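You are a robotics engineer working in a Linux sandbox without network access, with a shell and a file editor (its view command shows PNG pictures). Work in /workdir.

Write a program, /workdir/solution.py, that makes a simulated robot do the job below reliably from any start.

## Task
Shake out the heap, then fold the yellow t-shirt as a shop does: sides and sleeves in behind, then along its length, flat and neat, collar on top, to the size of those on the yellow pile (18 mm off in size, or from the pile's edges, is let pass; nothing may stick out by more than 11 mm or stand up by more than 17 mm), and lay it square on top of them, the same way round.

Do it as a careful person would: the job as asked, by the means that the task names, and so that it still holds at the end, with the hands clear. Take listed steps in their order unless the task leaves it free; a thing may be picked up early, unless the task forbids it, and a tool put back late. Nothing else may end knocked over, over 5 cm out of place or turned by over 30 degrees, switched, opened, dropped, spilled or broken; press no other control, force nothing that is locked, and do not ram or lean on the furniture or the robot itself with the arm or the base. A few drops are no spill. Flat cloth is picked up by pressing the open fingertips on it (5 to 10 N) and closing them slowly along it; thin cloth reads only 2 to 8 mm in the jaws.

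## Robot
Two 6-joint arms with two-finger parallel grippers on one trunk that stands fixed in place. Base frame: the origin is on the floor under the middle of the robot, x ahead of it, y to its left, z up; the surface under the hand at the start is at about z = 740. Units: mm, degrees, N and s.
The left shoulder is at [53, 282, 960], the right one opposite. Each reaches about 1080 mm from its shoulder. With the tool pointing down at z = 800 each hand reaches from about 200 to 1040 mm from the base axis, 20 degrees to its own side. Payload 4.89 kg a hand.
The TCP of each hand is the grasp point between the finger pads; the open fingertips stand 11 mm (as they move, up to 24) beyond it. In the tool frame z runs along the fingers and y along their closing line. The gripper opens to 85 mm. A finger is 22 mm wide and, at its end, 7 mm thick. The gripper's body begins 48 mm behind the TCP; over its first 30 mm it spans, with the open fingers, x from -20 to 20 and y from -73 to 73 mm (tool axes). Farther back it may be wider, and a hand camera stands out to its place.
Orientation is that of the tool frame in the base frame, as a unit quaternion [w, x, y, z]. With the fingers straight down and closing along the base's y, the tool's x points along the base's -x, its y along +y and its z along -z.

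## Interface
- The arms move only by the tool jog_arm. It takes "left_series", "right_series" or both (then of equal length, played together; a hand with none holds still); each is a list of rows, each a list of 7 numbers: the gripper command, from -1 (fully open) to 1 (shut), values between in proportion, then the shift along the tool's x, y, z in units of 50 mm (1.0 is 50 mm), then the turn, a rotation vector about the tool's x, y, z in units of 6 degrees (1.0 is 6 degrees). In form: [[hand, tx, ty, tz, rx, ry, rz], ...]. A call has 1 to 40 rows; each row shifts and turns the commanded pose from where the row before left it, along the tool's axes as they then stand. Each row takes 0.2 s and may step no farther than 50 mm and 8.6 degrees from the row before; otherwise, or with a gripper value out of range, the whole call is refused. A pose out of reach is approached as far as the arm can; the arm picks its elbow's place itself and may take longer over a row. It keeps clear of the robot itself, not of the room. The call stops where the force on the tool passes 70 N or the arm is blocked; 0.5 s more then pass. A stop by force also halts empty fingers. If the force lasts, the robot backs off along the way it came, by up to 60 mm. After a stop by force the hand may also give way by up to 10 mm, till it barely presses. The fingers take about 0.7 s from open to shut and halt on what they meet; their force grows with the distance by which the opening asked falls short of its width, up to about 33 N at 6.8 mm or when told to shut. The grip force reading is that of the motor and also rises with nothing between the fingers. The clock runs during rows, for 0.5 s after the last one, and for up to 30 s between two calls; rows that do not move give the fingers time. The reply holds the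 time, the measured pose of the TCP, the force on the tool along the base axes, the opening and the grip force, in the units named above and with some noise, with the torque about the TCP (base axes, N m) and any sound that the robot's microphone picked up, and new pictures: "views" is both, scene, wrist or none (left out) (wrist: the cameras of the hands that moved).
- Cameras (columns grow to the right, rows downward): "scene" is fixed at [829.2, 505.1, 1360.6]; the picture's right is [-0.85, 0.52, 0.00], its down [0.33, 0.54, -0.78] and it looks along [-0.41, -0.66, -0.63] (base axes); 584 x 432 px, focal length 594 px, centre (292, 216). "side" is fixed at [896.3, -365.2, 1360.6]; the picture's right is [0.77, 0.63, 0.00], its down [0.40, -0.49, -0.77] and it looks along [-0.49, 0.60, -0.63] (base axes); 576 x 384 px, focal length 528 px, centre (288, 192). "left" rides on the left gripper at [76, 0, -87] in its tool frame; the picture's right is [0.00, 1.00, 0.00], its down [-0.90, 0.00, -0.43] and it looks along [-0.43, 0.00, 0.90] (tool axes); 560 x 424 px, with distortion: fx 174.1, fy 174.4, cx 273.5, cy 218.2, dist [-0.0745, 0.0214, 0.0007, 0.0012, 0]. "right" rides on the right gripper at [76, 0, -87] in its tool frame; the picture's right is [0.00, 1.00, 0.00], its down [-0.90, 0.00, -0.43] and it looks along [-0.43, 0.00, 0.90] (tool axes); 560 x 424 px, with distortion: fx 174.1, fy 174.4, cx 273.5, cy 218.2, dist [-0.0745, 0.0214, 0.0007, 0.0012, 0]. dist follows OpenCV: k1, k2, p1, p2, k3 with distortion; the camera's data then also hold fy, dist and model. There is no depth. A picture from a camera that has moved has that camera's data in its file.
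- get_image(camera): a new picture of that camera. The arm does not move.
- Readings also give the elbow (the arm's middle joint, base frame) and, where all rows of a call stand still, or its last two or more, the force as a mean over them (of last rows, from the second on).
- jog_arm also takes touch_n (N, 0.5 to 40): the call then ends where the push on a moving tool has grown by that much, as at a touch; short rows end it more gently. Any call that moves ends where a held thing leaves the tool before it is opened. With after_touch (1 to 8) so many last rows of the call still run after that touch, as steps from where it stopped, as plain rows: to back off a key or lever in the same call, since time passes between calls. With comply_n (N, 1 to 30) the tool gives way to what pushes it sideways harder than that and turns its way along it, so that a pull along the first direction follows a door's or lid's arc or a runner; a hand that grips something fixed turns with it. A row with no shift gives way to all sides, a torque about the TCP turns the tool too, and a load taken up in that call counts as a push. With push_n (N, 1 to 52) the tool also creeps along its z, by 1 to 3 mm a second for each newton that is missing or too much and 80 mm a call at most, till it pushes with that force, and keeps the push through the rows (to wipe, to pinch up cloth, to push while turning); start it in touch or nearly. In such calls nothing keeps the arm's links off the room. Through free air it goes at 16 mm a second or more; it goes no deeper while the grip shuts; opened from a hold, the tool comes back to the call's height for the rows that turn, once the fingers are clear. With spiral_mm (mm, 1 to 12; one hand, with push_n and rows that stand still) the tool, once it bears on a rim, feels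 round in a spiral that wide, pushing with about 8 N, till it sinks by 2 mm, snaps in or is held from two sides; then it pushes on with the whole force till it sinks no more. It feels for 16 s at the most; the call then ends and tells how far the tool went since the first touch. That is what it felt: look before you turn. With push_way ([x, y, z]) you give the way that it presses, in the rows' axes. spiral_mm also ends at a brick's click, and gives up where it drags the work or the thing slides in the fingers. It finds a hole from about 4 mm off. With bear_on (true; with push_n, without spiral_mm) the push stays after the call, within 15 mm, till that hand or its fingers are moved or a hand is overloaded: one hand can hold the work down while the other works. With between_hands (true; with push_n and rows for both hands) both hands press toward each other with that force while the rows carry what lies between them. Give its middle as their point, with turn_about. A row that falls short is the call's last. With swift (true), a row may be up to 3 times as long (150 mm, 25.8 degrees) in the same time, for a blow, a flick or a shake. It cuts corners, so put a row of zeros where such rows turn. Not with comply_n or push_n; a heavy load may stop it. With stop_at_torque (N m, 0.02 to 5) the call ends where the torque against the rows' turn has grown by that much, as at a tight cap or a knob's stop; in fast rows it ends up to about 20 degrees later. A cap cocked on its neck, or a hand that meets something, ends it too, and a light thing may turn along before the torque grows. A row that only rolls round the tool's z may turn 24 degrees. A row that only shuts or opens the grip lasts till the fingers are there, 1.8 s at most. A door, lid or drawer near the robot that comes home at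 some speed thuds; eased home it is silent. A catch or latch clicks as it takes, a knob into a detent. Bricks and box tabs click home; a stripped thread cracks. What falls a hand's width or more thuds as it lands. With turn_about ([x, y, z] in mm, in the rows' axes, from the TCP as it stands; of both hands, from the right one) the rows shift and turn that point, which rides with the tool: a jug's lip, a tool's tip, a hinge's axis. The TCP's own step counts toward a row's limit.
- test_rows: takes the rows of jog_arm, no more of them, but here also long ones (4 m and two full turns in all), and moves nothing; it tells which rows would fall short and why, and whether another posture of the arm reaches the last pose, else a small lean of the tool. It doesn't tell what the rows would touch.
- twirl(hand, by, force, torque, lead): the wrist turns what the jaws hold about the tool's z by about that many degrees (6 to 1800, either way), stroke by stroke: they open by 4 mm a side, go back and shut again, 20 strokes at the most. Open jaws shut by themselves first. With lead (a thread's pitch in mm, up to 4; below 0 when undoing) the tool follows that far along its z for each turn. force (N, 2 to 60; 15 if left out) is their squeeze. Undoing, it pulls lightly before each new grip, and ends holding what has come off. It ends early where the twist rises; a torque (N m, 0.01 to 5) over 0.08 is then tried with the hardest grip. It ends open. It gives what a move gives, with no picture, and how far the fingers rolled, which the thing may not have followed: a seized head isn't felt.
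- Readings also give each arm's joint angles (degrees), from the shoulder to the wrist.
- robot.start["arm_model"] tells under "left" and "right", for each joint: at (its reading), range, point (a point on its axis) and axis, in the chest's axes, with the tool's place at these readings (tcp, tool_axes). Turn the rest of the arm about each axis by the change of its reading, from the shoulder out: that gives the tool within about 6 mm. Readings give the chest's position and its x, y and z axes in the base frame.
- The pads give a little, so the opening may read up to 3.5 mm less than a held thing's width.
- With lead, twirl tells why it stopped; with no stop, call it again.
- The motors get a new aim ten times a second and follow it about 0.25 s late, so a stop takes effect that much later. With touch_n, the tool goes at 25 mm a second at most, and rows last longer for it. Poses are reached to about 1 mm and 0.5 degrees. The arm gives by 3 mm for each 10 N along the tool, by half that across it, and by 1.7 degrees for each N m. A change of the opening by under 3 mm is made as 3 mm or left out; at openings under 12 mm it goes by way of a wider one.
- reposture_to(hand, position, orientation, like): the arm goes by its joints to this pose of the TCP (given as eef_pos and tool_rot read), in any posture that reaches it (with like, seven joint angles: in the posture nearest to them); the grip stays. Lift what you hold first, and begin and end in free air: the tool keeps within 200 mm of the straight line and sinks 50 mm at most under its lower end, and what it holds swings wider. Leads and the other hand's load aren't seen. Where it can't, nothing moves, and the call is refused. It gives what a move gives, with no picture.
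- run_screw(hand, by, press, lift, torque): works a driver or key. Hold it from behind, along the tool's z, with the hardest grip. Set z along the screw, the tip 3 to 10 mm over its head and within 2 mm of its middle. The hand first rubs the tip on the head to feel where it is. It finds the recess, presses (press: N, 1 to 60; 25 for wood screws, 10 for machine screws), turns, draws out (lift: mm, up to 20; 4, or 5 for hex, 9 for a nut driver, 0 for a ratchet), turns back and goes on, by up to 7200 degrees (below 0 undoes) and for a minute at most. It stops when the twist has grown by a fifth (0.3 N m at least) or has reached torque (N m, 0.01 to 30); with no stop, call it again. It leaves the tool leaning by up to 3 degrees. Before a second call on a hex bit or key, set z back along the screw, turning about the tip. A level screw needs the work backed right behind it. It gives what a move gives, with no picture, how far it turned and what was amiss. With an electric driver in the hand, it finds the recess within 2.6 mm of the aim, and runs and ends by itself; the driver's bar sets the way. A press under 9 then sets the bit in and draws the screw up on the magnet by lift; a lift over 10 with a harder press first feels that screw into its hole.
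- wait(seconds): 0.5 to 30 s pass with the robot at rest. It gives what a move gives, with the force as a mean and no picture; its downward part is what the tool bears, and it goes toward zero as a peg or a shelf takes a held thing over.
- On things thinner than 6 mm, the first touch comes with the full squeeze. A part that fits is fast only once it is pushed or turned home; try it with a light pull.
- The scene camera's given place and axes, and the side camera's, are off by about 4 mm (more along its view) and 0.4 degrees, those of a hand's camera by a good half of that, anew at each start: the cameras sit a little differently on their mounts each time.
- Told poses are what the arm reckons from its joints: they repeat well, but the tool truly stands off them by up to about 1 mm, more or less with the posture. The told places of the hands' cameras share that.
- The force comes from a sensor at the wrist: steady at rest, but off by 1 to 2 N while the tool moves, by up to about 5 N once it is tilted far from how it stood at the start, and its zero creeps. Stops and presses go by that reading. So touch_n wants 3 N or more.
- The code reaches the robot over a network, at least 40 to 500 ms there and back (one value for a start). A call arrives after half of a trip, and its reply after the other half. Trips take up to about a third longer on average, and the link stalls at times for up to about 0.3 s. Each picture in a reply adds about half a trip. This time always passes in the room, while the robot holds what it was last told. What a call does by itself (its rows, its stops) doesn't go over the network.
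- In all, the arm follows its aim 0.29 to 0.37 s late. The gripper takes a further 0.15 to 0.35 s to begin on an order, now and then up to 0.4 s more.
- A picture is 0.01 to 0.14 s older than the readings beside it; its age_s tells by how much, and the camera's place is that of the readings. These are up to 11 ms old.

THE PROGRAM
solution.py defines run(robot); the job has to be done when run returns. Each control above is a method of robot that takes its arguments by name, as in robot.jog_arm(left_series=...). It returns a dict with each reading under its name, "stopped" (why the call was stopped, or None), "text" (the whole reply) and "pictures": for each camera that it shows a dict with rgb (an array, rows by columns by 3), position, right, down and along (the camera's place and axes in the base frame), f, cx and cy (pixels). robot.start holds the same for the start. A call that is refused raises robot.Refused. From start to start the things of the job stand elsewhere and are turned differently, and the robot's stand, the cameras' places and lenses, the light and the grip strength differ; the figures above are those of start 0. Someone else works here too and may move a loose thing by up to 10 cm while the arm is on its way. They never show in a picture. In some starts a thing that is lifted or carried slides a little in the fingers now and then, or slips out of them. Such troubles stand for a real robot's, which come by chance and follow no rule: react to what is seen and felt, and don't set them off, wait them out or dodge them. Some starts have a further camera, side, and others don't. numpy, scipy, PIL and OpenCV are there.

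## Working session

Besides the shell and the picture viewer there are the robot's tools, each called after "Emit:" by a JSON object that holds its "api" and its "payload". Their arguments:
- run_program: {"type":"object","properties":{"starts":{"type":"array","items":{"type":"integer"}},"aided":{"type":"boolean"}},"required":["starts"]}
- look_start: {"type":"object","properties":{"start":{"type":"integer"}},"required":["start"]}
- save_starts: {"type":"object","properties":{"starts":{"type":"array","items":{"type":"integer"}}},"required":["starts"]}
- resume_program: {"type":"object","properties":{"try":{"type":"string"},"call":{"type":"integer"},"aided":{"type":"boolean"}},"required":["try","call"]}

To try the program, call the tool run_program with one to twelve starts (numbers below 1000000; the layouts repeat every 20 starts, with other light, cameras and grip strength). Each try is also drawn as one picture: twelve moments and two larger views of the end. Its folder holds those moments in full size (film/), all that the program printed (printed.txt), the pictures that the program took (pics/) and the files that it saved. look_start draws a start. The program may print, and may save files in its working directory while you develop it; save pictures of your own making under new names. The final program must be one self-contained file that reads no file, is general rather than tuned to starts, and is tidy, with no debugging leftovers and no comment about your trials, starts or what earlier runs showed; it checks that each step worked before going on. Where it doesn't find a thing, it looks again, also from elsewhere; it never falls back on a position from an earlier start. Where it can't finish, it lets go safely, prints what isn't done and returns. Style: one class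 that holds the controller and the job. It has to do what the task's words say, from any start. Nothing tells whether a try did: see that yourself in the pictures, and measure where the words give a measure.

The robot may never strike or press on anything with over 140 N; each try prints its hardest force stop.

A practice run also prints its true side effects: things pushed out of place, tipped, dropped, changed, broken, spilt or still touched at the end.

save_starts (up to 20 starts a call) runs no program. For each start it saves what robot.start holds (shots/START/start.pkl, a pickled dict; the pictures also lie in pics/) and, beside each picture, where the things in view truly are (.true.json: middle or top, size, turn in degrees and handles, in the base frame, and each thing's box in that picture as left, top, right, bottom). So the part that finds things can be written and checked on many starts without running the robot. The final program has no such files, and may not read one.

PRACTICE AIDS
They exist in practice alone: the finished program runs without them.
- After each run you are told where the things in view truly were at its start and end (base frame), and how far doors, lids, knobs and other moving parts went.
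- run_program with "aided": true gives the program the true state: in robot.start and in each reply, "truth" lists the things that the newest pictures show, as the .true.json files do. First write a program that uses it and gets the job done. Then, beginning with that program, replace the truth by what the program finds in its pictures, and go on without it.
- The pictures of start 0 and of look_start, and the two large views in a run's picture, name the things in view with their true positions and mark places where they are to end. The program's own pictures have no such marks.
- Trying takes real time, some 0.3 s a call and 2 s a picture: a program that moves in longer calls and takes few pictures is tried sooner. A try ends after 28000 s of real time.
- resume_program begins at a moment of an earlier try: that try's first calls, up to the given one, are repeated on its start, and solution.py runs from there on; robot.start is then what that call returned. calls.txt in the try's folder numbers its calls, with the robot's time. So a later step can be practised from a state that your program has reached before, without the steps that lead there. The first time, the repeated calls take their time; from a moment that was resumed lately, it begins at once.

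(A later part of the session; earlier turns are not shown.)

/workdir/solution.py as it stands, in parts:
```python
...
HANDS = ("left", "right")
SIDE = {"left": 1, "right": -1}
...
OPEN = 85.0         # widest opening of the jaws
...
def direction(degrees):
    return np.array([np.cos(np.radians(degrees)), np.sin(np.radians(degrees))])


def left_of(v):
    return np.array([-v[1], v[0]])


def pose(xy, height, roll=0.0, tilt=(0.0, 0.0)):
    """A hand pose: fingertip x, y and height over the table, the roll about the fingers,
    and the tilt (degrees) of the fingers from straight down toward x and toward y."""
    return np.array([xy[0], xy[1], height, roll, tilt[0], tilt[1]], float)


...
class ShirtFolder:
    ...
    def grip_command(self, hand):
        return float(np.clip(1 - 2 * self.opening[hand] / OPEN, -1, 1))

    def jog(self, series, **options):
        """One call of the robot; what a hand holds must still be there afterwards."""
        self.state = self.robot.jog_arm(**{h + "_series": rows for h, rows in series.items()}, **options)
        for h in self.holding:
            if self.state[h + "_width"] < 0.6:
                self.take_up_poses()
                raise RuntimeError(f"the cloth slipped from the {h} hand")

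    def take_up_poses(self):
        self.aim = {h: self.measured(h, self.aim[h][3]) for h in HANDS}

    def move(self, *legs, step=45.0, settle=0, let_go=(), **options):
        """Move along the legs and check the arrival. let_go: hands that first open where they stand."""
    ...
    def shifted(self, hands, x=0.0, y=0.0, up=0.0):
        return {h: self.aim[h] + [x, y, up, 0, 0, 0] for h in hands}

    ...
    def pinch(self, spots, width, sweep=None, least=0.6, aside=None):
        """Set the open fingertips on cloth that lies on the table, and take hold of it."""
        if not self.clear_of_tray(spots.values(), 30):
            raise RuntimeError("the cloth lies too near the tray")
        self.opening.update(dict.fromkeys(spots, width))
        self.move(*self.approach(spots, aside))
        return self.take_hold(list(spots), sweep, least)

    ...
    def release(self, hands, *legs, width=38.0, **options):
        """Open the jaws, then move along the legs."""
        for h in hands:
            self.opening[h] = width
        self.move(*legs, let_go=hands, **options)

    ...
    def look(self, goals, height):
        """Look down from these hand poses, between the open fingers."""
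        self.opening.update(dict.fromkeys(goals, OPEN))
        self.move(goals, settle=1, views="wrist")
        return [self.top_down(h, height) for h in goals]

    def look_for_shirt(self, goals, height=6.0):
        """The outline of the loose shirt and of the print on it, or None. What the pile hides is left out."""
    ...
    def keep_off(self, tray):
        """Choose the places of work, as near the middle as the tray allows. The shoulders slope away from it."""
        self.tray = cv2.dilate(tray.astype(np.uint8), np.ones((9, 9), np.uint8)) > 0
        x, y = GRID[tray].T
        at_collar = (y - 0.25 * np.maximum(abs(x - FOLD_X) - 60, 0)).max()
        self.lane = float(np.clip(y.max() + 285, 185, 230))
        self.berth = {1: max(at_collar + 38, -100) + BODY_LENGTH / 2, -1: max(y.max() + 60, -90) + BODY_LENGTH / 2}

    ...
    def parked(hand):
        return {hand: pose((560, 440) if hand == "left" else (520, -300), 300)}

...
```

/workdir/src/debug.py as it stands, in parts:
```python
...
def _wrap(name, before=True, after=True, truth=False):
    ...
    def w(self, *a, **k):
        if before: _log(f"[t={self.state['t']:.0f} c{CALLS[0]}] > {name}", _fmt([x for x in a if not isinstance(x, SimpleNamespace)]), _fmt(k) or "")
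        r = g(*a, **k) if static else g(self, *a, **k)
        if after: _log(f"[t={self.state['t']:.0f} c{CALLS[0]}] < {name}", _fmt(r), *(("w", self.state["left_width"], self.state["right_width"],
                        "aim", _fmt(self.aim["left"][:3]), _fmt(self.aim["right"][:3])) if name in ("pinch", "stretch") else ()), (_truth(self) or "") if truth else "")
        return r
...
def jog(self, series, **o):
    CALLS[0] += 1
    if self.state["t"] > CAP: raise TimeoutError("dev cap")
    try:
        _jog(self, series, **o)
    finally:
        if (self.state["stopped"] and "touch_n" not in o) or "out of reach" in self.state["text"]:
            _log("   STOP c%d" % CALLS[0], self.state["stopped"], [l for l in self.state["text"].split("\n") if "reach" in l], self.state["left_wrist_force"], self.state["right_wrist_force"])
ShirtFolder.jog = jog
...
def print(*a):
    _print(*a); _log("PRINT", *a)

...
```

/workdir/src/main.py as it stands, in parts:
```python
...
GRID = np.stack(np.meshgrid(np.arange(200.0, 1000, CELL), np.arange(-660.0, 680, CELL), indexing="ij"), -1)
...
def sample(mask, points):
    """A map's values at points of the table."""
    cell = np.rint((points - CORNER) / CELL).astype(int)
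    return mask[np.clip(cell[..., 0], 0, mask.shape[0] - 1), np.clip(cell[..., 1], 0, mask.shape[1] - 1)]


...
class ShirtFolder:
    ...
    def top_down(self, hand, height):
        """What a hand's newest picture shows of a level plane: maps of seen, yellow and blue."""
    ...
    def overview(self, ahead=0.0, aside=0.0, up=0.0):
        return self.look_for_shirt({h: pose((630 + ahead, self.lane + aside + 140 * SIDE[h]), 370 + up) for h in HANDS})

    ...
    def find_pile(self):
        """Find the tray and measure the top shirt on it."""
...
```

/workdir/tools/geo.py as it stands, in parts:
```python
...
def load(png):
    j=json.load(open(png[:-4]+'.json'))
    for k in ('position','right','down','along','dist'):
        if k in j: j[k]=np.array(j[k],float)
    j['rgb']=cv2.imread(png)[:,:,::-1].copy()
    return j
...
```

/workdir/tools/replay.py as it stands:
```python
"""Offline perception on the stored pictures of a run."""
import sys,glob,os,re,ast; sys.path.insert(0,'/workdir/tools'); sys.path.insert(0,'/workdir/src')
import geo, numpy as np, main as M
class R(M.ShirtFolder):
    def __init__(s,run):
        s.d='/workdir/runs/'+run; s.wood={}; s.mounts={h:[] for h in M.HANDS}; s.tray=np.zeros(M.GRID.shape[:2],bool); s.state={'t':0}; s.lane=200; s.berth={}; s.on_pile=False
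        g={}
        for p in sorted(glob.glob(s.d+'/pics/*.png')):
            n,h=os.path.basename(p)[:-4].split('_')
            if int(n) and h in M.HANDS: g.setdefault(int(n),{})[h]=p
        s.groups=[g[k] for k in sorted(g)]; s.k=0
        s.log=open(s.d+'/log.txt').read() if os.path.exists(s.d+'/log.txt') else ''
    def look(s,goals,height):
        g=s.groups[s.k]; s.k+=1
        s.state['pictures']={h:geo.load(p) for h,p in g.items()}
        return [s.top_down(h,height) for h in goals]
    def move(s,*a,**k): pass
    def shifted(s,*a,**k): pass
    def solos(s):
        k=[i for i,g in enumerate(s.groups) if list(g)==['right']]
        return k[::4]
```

View /workdir/tmp/snag.png

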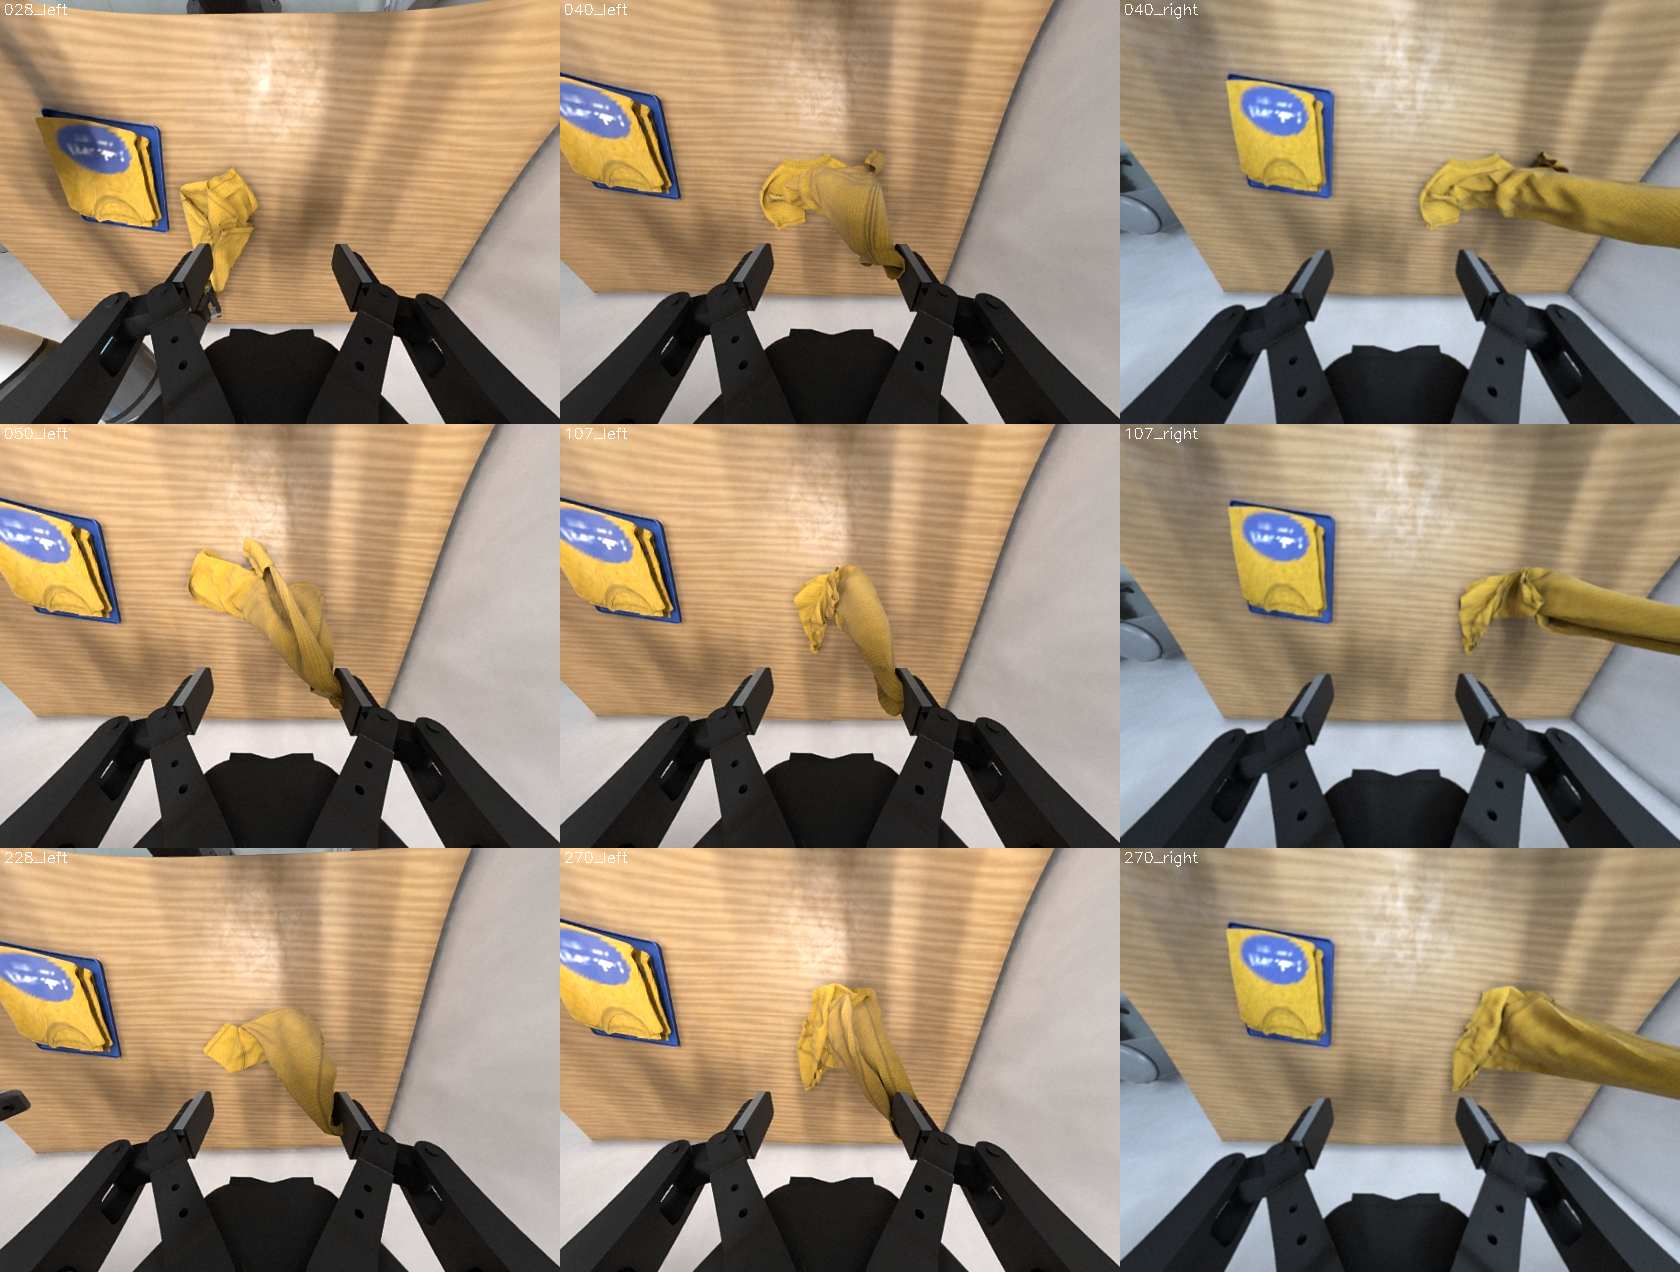

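View /workdir/tmp/c31a.png

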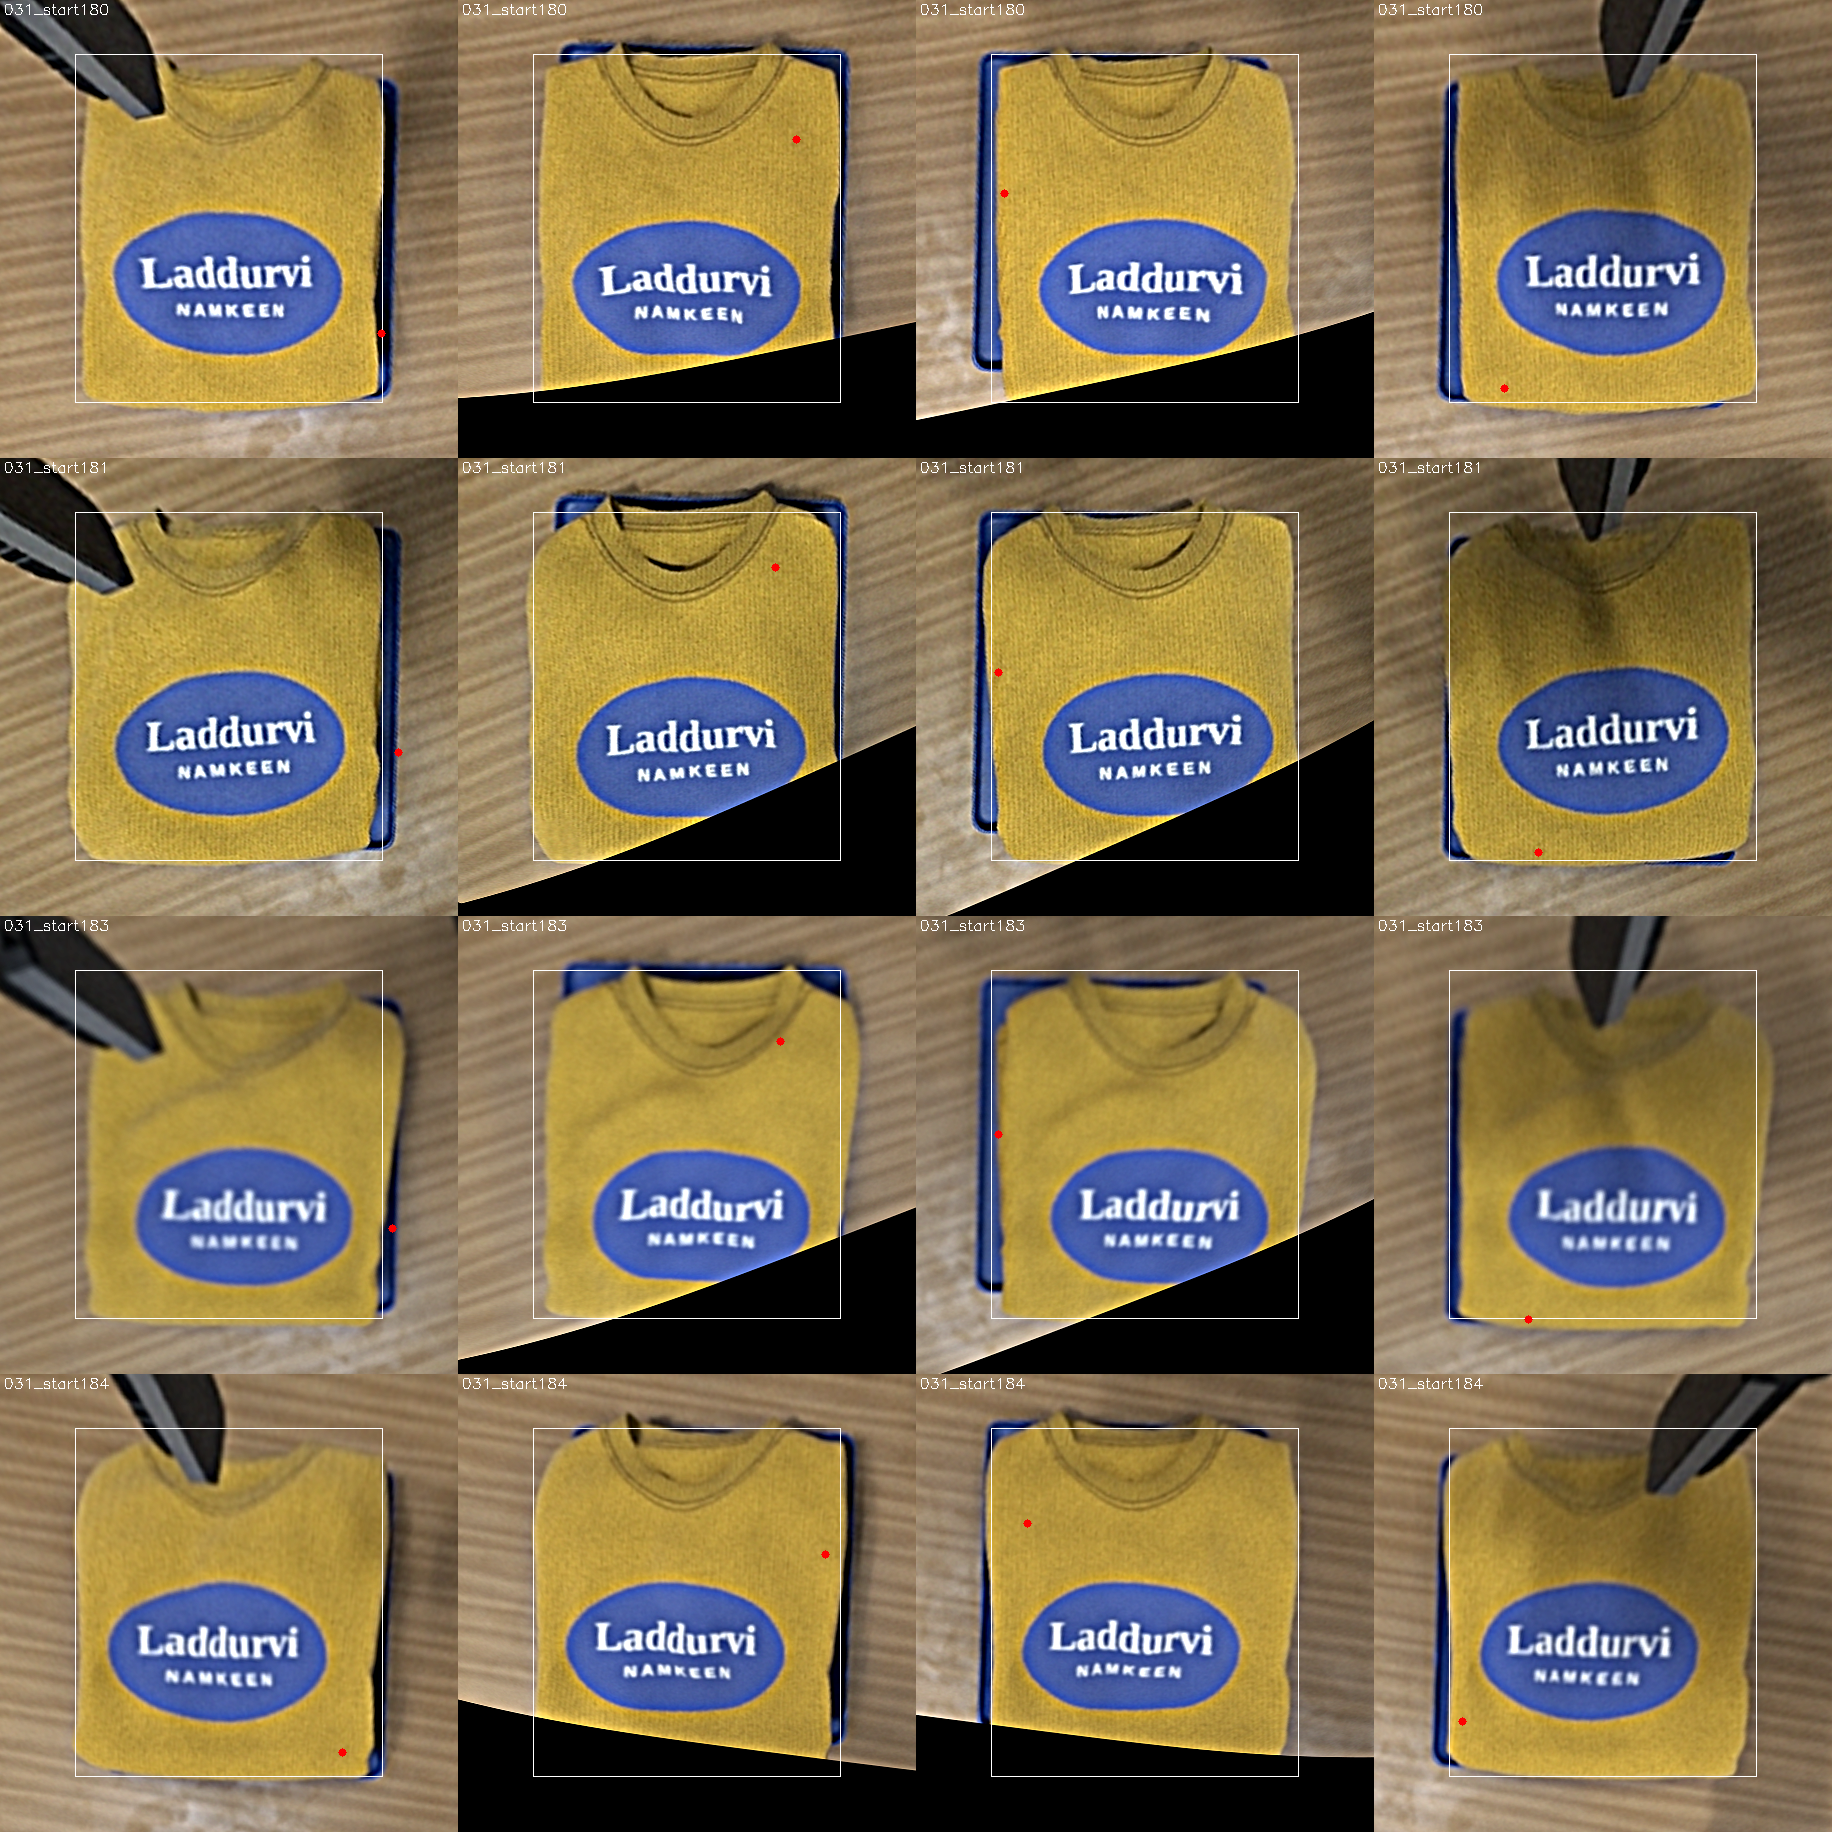

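View /workdir/tmp/c31b.png

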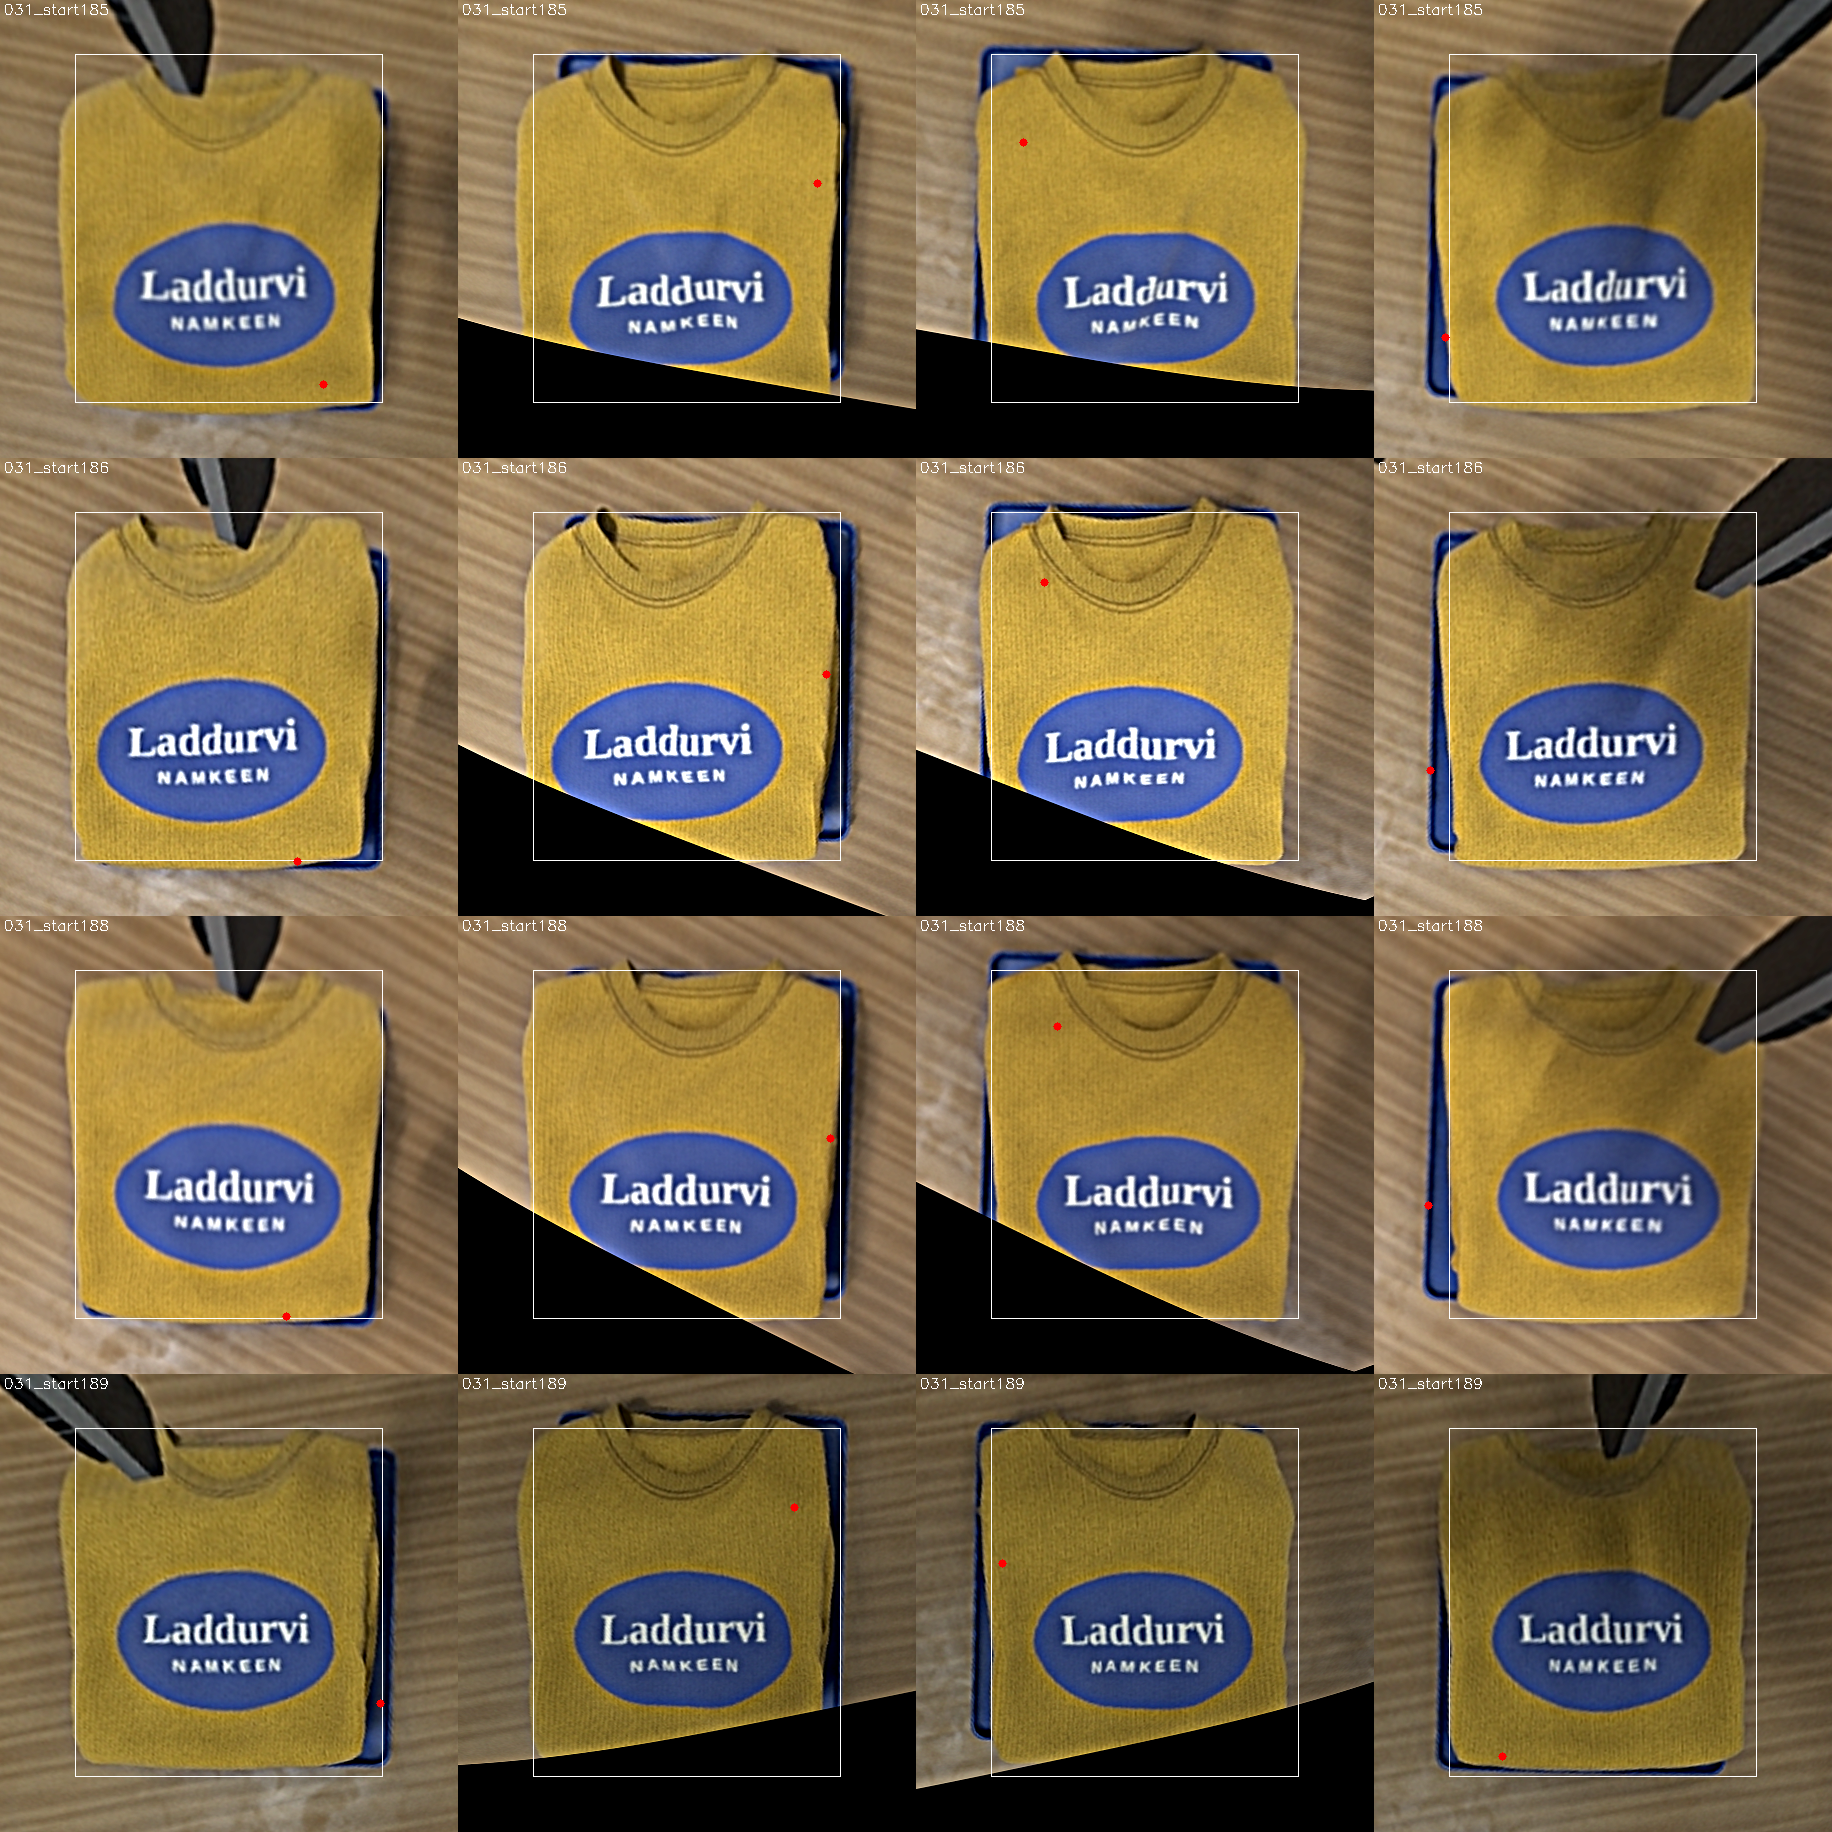

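View /workdir/tmp/c31c.png

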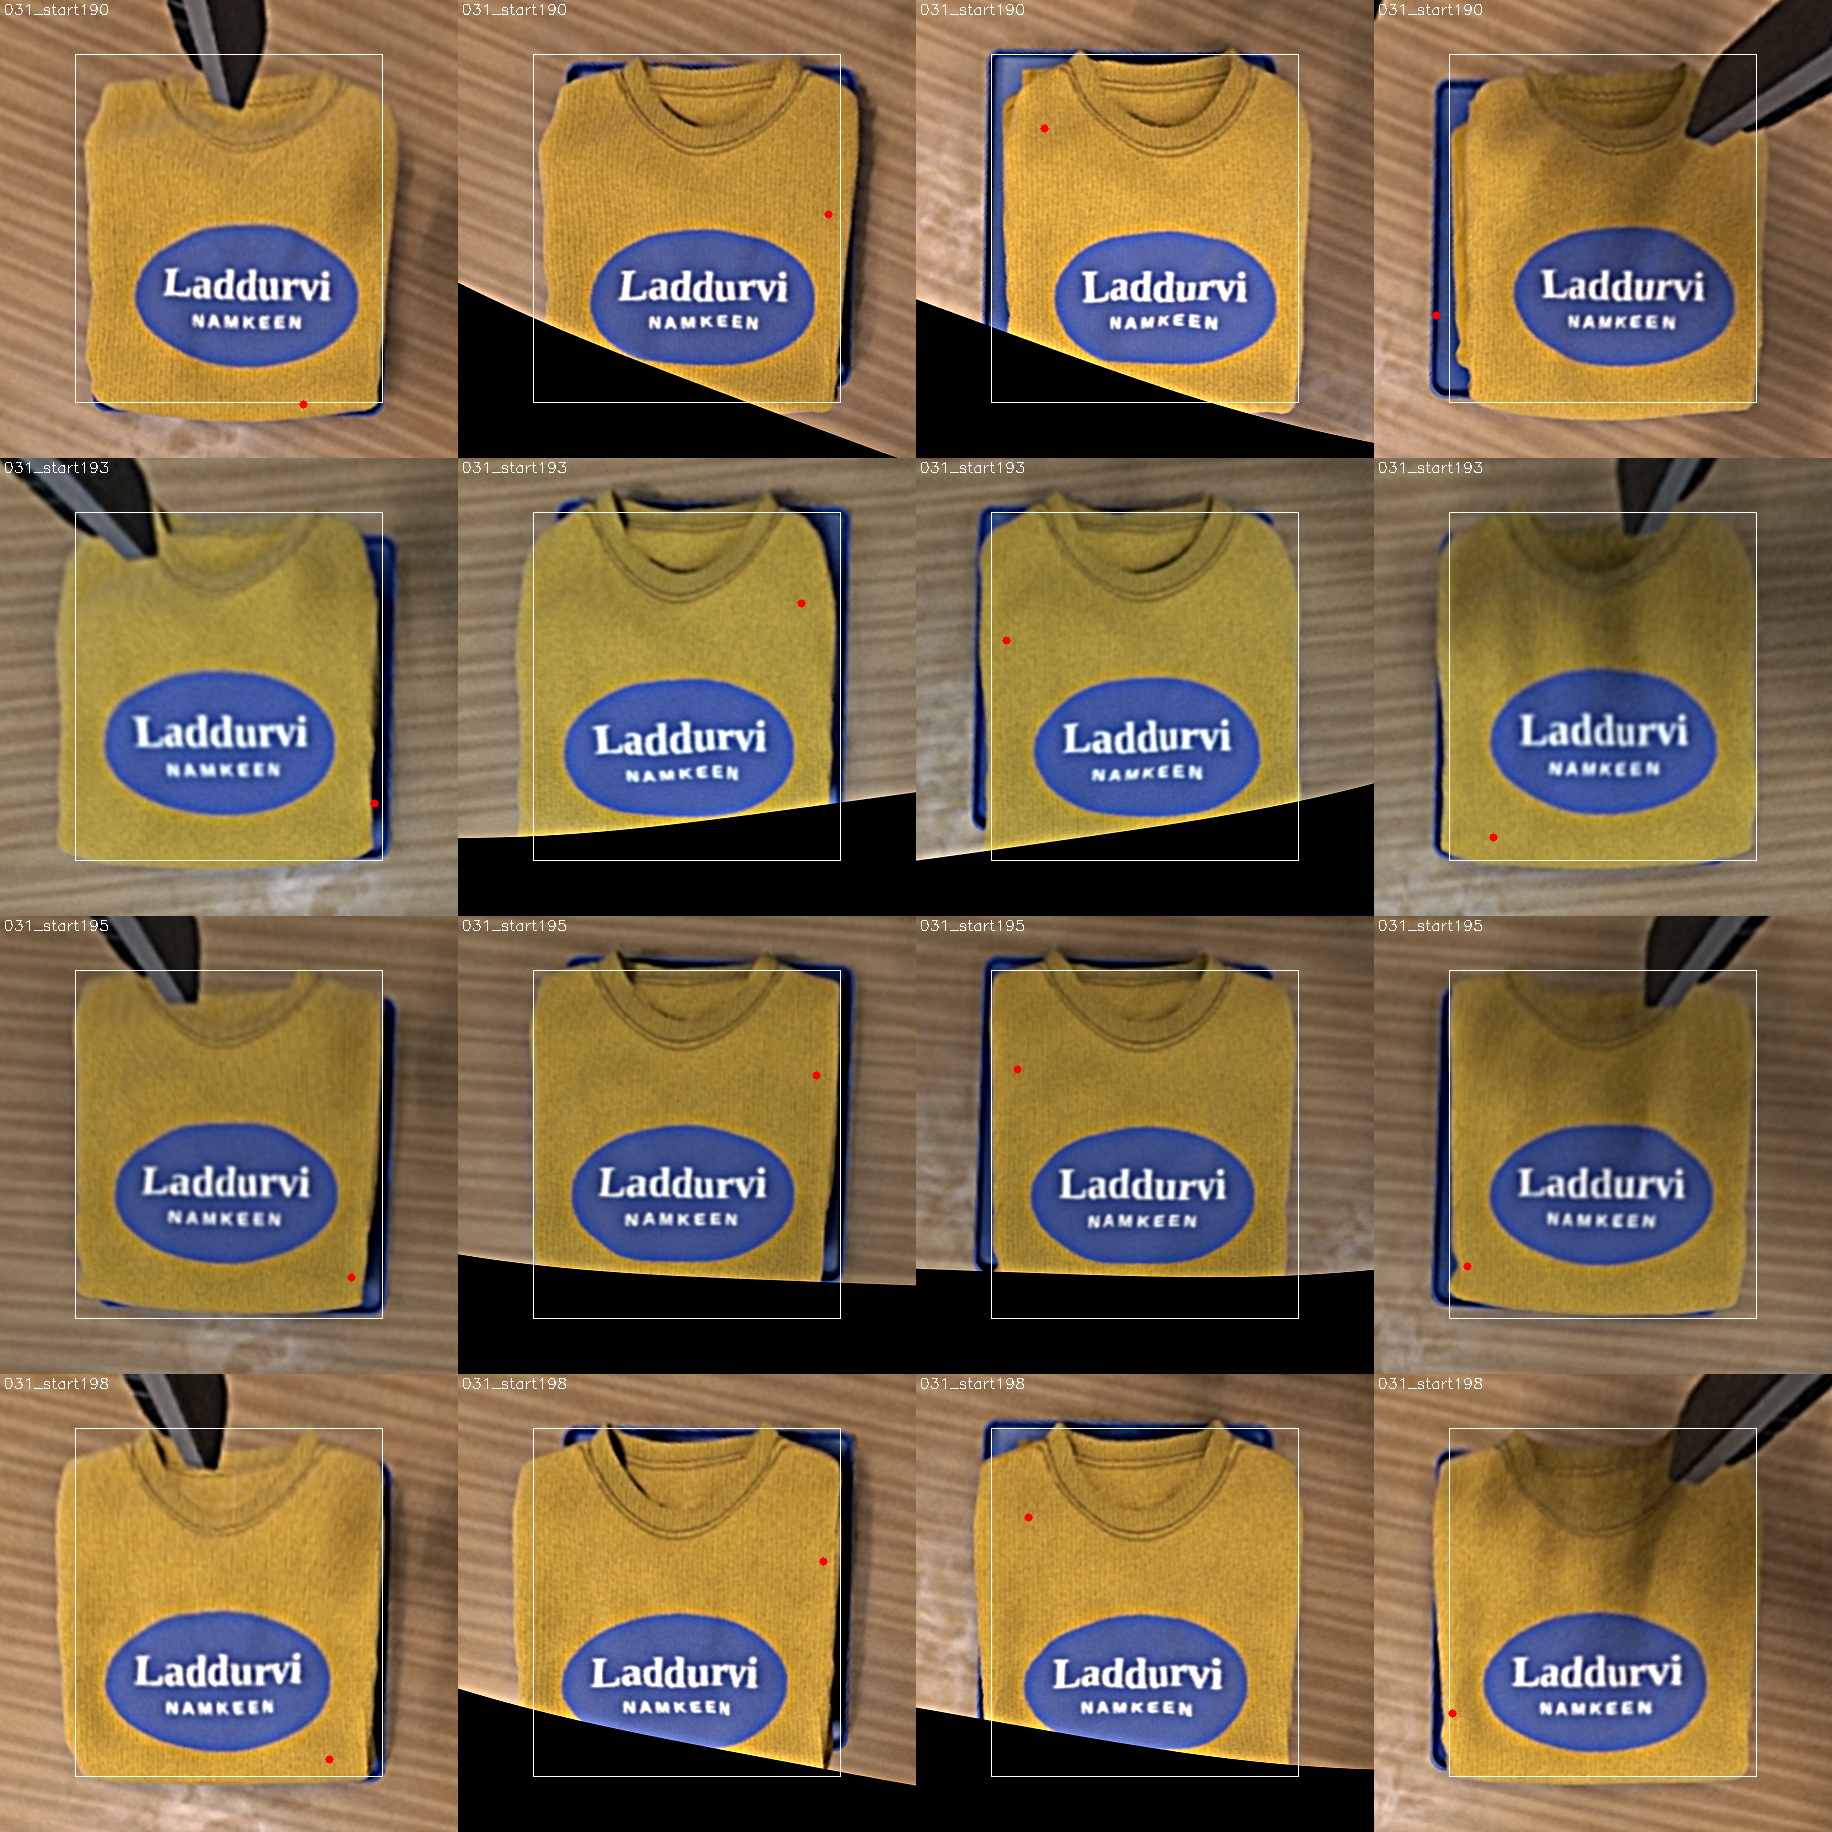

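```bash
cd /workdir; cat > tools/snag.py <<'E'
"""Disagreement of the two hands' views at each overview."""
from replay import *
import cv2
from multiprocessing import Pool
def one(d):
    run=os.path.basename(d); f=R(run); out=[]
    try: f.find_pile()
    except Exception as e: return out
    for k,g in enumerate(f.groups):
        if len(g)<2 or k<5: continue
        c={h:geo.load(p) for h,p in g.items()}
        if abs(c['left']['position'][1]-c['right']['position'][1]-280)>25 or abs(c['left']['position'][0]-c['right']['position'][0])>30: continue
        f.state['pictures']=c
        views=[f.top_down(h,6.0) for h in M.HANDS]
        for hand,(seen,_,_) in zip(M.HANDS,views):
            eye=np.asarray(c[hand]['position'])
            for level in (0,45,90): seen&=~M.sample(f.tray,M.GRID+(eye[:2]-M.GRID)*level/(eye[2]-M.TABLE))
        (s1,y1,b1),(s2,y2,b2)=views
        odd=s1&s2&(y1!=y2)&~b1&~b2
        odd=cv2.morphologyEx(odd.astype('u1'),cv2.MORPH_OPEN,np.ones((15,15),'u1'))>0
        out.append((run,os.path.basename(g['left'])[:3],odd.sum()*4,(odd&y1).sum()*4,(odd&y2).sum()*4,M.GRID[odd].mean(0).round() if odd.any() else None,f.lane))
    return out
if __name__=='__main__':
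    ds=sorted(sum([glob.glob('/workdir/runs/%s_start*'%b) for b in sys.argv[1:]],[]))
    with Pool(6) as p: res=sum(p.map(one,ds),[])
    print(len(res),'looks')
    for r in sorted(res,key=lambda r:-r[2])[:62]: print(*r)
E
cd tools; nproc; time python snag.py 024 025 026 027 028 029 030 031
```

```text
2
1187 looks
031_start193 050 66912 25032 41880 [717. 506.] 219.0
031_start193 184 66088 11784 54304 [691. 525.] 219.0
031_start193 192 64604 15552 49052 [696. 502.] 219.0
031_start193 080 63776 18876 44900 [713. 505.] 219.0
031_start193 071 63444 16840 46604 [722. 499.] 219.0
031_start193 194 60852 12268 48584 [690. 504.] 219.0
031_start193 135 60508 20264 40244 [717. 524.] 219.0
031_start193 182 60368 9988 50380 [697. 535.] 219.0
031_start193 202 59000 20636 38364 [721. 512.] 219.0
031_start193 228 58988 30356 28632 [752. 516.] 219.0
031_start193 118 56196 13860 42336 [699. 528.] 219.0
031_start193 240 55624 28000 27624 [743. 534.] 219.0
031_start193 231 55432 27952 27480 [744. 513.] 219.0
031_start193 238 54648 26540 28108 [741. 537.] 219.0
031_start193 040 50016 16476 33540 [756. 530.] 219.0
031_start193 099 49776 16816 32960 [727. 521.] 219.0
031_start193 258 49536 14548 34988 [727. 564.] 219.0
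031_start193 107 49232 14268 34964 [695. 526.] 219.0
031_start193 151 48932 10292 38640 [683. 540.] 219.0
031_start193 172 48456 13840 34616 [727. 540.] 219.0
031_start193 110 48388 13364 35024 [695. 524.] 219.0
031_start193 209 47420 18168 29252 [701. 528.] 219.0
031_start193 250 47244 19156 28088 [750. 517.] 219.0
031_start193 169 47084 20428 26656 [792. 571.] 219.0
031_start193 174 45972 21336 24636 [800. 569.] 219.0
031_start193 260 44840 14572 30268 [739. 569.] 219.0
031_start193 127 43496 22496 21000 [718. 542.] 219.0
031_start193 248 43336 18660 24676 [754. 524.] 219.0
031_start193 167 43328 11940 31388 [712. 526.] 219.0
031_start193 217 42956 15284 27672 [736. 504.] 219.0
031_start193 168 42468 15428 27040 [593. 517.] 219.0
031_start193 143 41860 15652 26208 [747. 537.] 219.0
031_start193 268 40056 11532 28524 [741. 569.] 219.0
031_start193 270 39444 11184 28260 [743. 569.] 219.0
031_start193 159 38916 17460 21456 [691. 562.] 219.0
031_start193 173 37540 5960 31580 [552. 540.] 219.0
030_start171 007 4556 4556 0 [399. -52.] 185.0
029_start151 008 4340 4340 0 [399. -55.] 185.0
028_start131 007 4120 4120 0 [407. -57.] 185.0
027_start101 007 3692 3692 0 [435. -30.] 185.0
025_start71 007 3684 3684 0 [403. -55.] 185.0
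027_start111 007 3488 3488 0 [405. -51.] 185.0
031_start181 007 3136 3136 0 [435. -27.] 185.0
025_start60 007 2500 2500 0 [412.  53.] 185.0
025_start76 007 2344 2344 0 [679. -54.] 185.0
025_start61 007 2304 2304 0 [444. -36.] 185.0
025_start67 007 2012 2012 0 [479. -70.] 185.0
031_start185 007 2008 0 2008 [598. 191.] 185.0
027_start107 007 1780 1780 0 [478. -67.] 185.0
030_start152 007 1576 1576 0 [482. -71.] 185.0
030_start167 007 1512 1512 0 [482. -70.] 185.0
030_start156 007 1496 1496 0 [681. -51.] 185.0
028_start136 007 1444 1444 0 [680. -53.] 185.0
026_start96 007 1440 1440 0 [682. -51.] 185.0
031_start183 010 1400 1400 0 [607. -71.] 185.0
026_start88 007 1336 1336 0 [541. -68.] 185.0
030_start155 007 1336 1336 0 [387.  20.] 185.0
027_start117 007 1332 1332 0 [387.  22.] 185.0
026_start90 007 1272 1272 0 [606. -70.] 185.0
027_start112 007 1264 1264 0 [478. -70.] 185.0
026_start99 007 1208 1208 0 [607. -70.] 185.0
030_start157 007 1204 1204 0 [384.  27.] 185.0
real	1m15.912s
user	2m8.640s
sys	0m16.082s
```

```bash
cd /workdir; cat > dev/exp_tail.py <<'E'


class Exp(ShirtFolder):
    def odd(self, tag):
        goals = {h: pose((630, self.lane + 140 * SIDE[h]), 370) for h in HANDS}
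        (s1, y1, b1), (s2, y2, b2) = self.look(goals, 6.0)
        odd = s1 & s2 & (y1 != y2) & ~b1 & ~b2 & (GRID[..., 1] > 0)
        odd = cv2.morphologyEx(odd.astype('u1'), cv2.MORPH_OPEN, np.ones((15, 15), 'u1')) > 0
        print(tag, 't', self.state['t'], 'odd', odd.sum() * 4, 'F', self.state['left_wrist_force'], flush=True)
        return odd.sum() * 4 > 15000

    def r_shake(self):
        self.move({'left': pose((480, 250), 580), **self.parked('right')})
        for v in ((0, 0, 110), (90, 0, 0), (0, 90, 0)):
            v = np.array(v)
            self.move(*[{'left': self.aim['left'] + np.r_[k * v * [1, 1, -1], 0, 0, 0]} for k in (1, 0, 1, 0)], settle=1, swift=True)

    def r_jaws(self):
        for w in (0, 85, 0, 85):
            self.opening['left'] = w
            self.move(self.shifted(['left'], up=5 if w else -5), settle=4)

    def r_wipe(self):
        self.opening['left'] = 60
        self.move({'left': pose((520, 400), 200), **self.parked('right')}, {'left': pose((760, 400), 60)}, {'left': pose((800, 400), 8)})
        g = self.grip_command('left')
        rows = [[g, 0, 0, 0, 0, 0, 0]] * 2
        for d in ((0.4, 0), (0, 0.4), (-0.4, 0), (0, -0.4)):
            rows += [[g, *d, 0, 0, 0, 0]] * 3
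        self.jog({'left': rows}, push_n=7, views='both')
        self.take_up_poses()
        self.move(self.shifted(['left'], up=150))

    def r_pull(self, force):
        self.opening['left'] = 60
        self.move({'left': pose((600, 0), 500), **self.parked('right')}, {'left': pose((600, 380), 30)})
        self.opening['right'] = OPEN
        shirt = self.look_for_shirt({'right': pose((600, 60), 300)})
        pts = shirt.points[abs(shirt.points[:, 1] - 170) < 10]
        ok = self.pinch({'right': pose(pts.mean(0), 0, 90)}, 50)
        print('pinched', ok, pts.mean(0), self.state['right_width'], flush=True)
        for roll in (0, -90, 90, -160):
            self.move({'left': pose((600, 330), 120, roll, (0, -20))})
            self.move({'left': pose((600, 350), 330, roll, (0, -20))}, touch_n=force, views='both')
            print('roll', roll, self.state['stopped'], self.aim['left'].round(), self.state['left_wrist_force'], self.state['right_wrist_force'], flush=True)
            if not self.state['stopped']:
                break
            self.move({'left': pose((600, 330), 120, roll, (0, -20))})
        self.release(['right'], self.shifted(['right'], up=120))


def run(robot):
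    f = Exp(robot)
    u = direction(-8); d = GRID - [567, -198]
    f.keep_off((abs(d @ u) < 133) & (abs(d @ left_of(u)) < 121))
    if not f.odd('start'):
        return
    for name, args in REMEDIES:
        try:
            getattr(f, name)(*args)
        except Exception as e:
            print(name, 'failed', repr(e)); f.holding = set(); f.take_up_poses()
        if not f.odd(name):
            break
E
{ sed '/^def run(robot):/,$d' dev/main_v12.py; echo 'REMEDIES=[("r_jaws",()),("r_shake",()),("r_wipe",()),("r_pull",(20,))]'; cat dev/exp_tail.py; } > solution.py; python -c "import ast;ast.parse(open('solution.py').read())"
```

```text
(no output)
```

Emit:
{"api": "resume_program", "payload": {"try": "031_start193", "call": 28, "aided": false}}

```text
start 193: the program ran to its end; ended at 215 s after 33 calls; force stops 0; side effects: free tee is still touched; picture: runs/032_start193/film.png
truly, at the start (base frame, mm): yellow t-shirt middle [559.0, 140.0, 775.0], its own corners (two of the hem, then the upper outer ends) [[640.0, 135.0, 742.0], [564.0, 117.0, 741.0], [542.0, 238.0, 741.0], [620.0, 67.0, 744.0]], the middle of its top edge [468.0, 193.0, 741.0], 17% lying open; folded yellow t-shirt middle [562.0, -200.0, 775.0], turned -98.0 degrees; folded yellow t-shirt middle [571.0, -204.0, 754.0], turned -101.0 degrees; t-shirt tray middle [567.0, -198.0, 746.0], turned -99.0 degrees
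truly, at the end (base frame, mm): yellow t-shirt middle [618.0, 321.0, 839.0], its own corners (two of the hem, then the upper outer ends) [[644.0, 401.0, 1120.0], [608.0, 457.0, 827.0], [645.0, 146.0, 753.0], [631.0, 309.0, 756.0]], the middle of its top edge [644.0, 207.0, 742.0], 19% lying open
start t 102.4 odd 62740 F [0.5, -0.1, -1.6]
r_jaws t 112.1 odd 59072 F [0.0, 0.1, -1.5]
r_shake t 124.1 odd 64868 F [0.9, 0.4, -0.8]
r_wipe t 137.6 odd 63280 F [0.6, -0.1, -1.6]
pinched True [578. 170.] 12.4
roll 0 stopped in row 4 (left hand): the force on the tool changed by as much as was asked; the commanded pose now lies on the row's line, as far along as the tool got [597. 333. 230.  -0.  -1. -22.] [0.3, -6.3, -9.3] [1.1, 6.2, 8.3]
roll -90 stopped in row 4 (left hand): the force on the tool changed by as much as was asked; the commanded pose now lies on the row's line, as far along as the tool got [596. 337. 247. -91.  -2. -20.] [-0.9, -4.2, -10.7] [2.4, 4.7, 8.3]
roll 90 stopped in row 4 (left hand): the force on the tool changed by as much as was asked; the commanded pose now lies on the row's line, as far along as the tool got [599. 340. 261.  90.   1. -20.] [1.9, -4.5, -11.0] [-0.8, 5.0, 9.3]
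roll -160 stopped in row 5 (left hand): the force on the tool changed by as much as was asked; the commanded pose now lies on the row's line, as far along as the tool got [ 597.  342.  274. -152.   -1.  -19.] [0.0, -3.8, -10.5] [1.0, 4.1, 9.2]
r_pull t 214.3 odd 41764 F [0.2, 0.4, -1.2]
```

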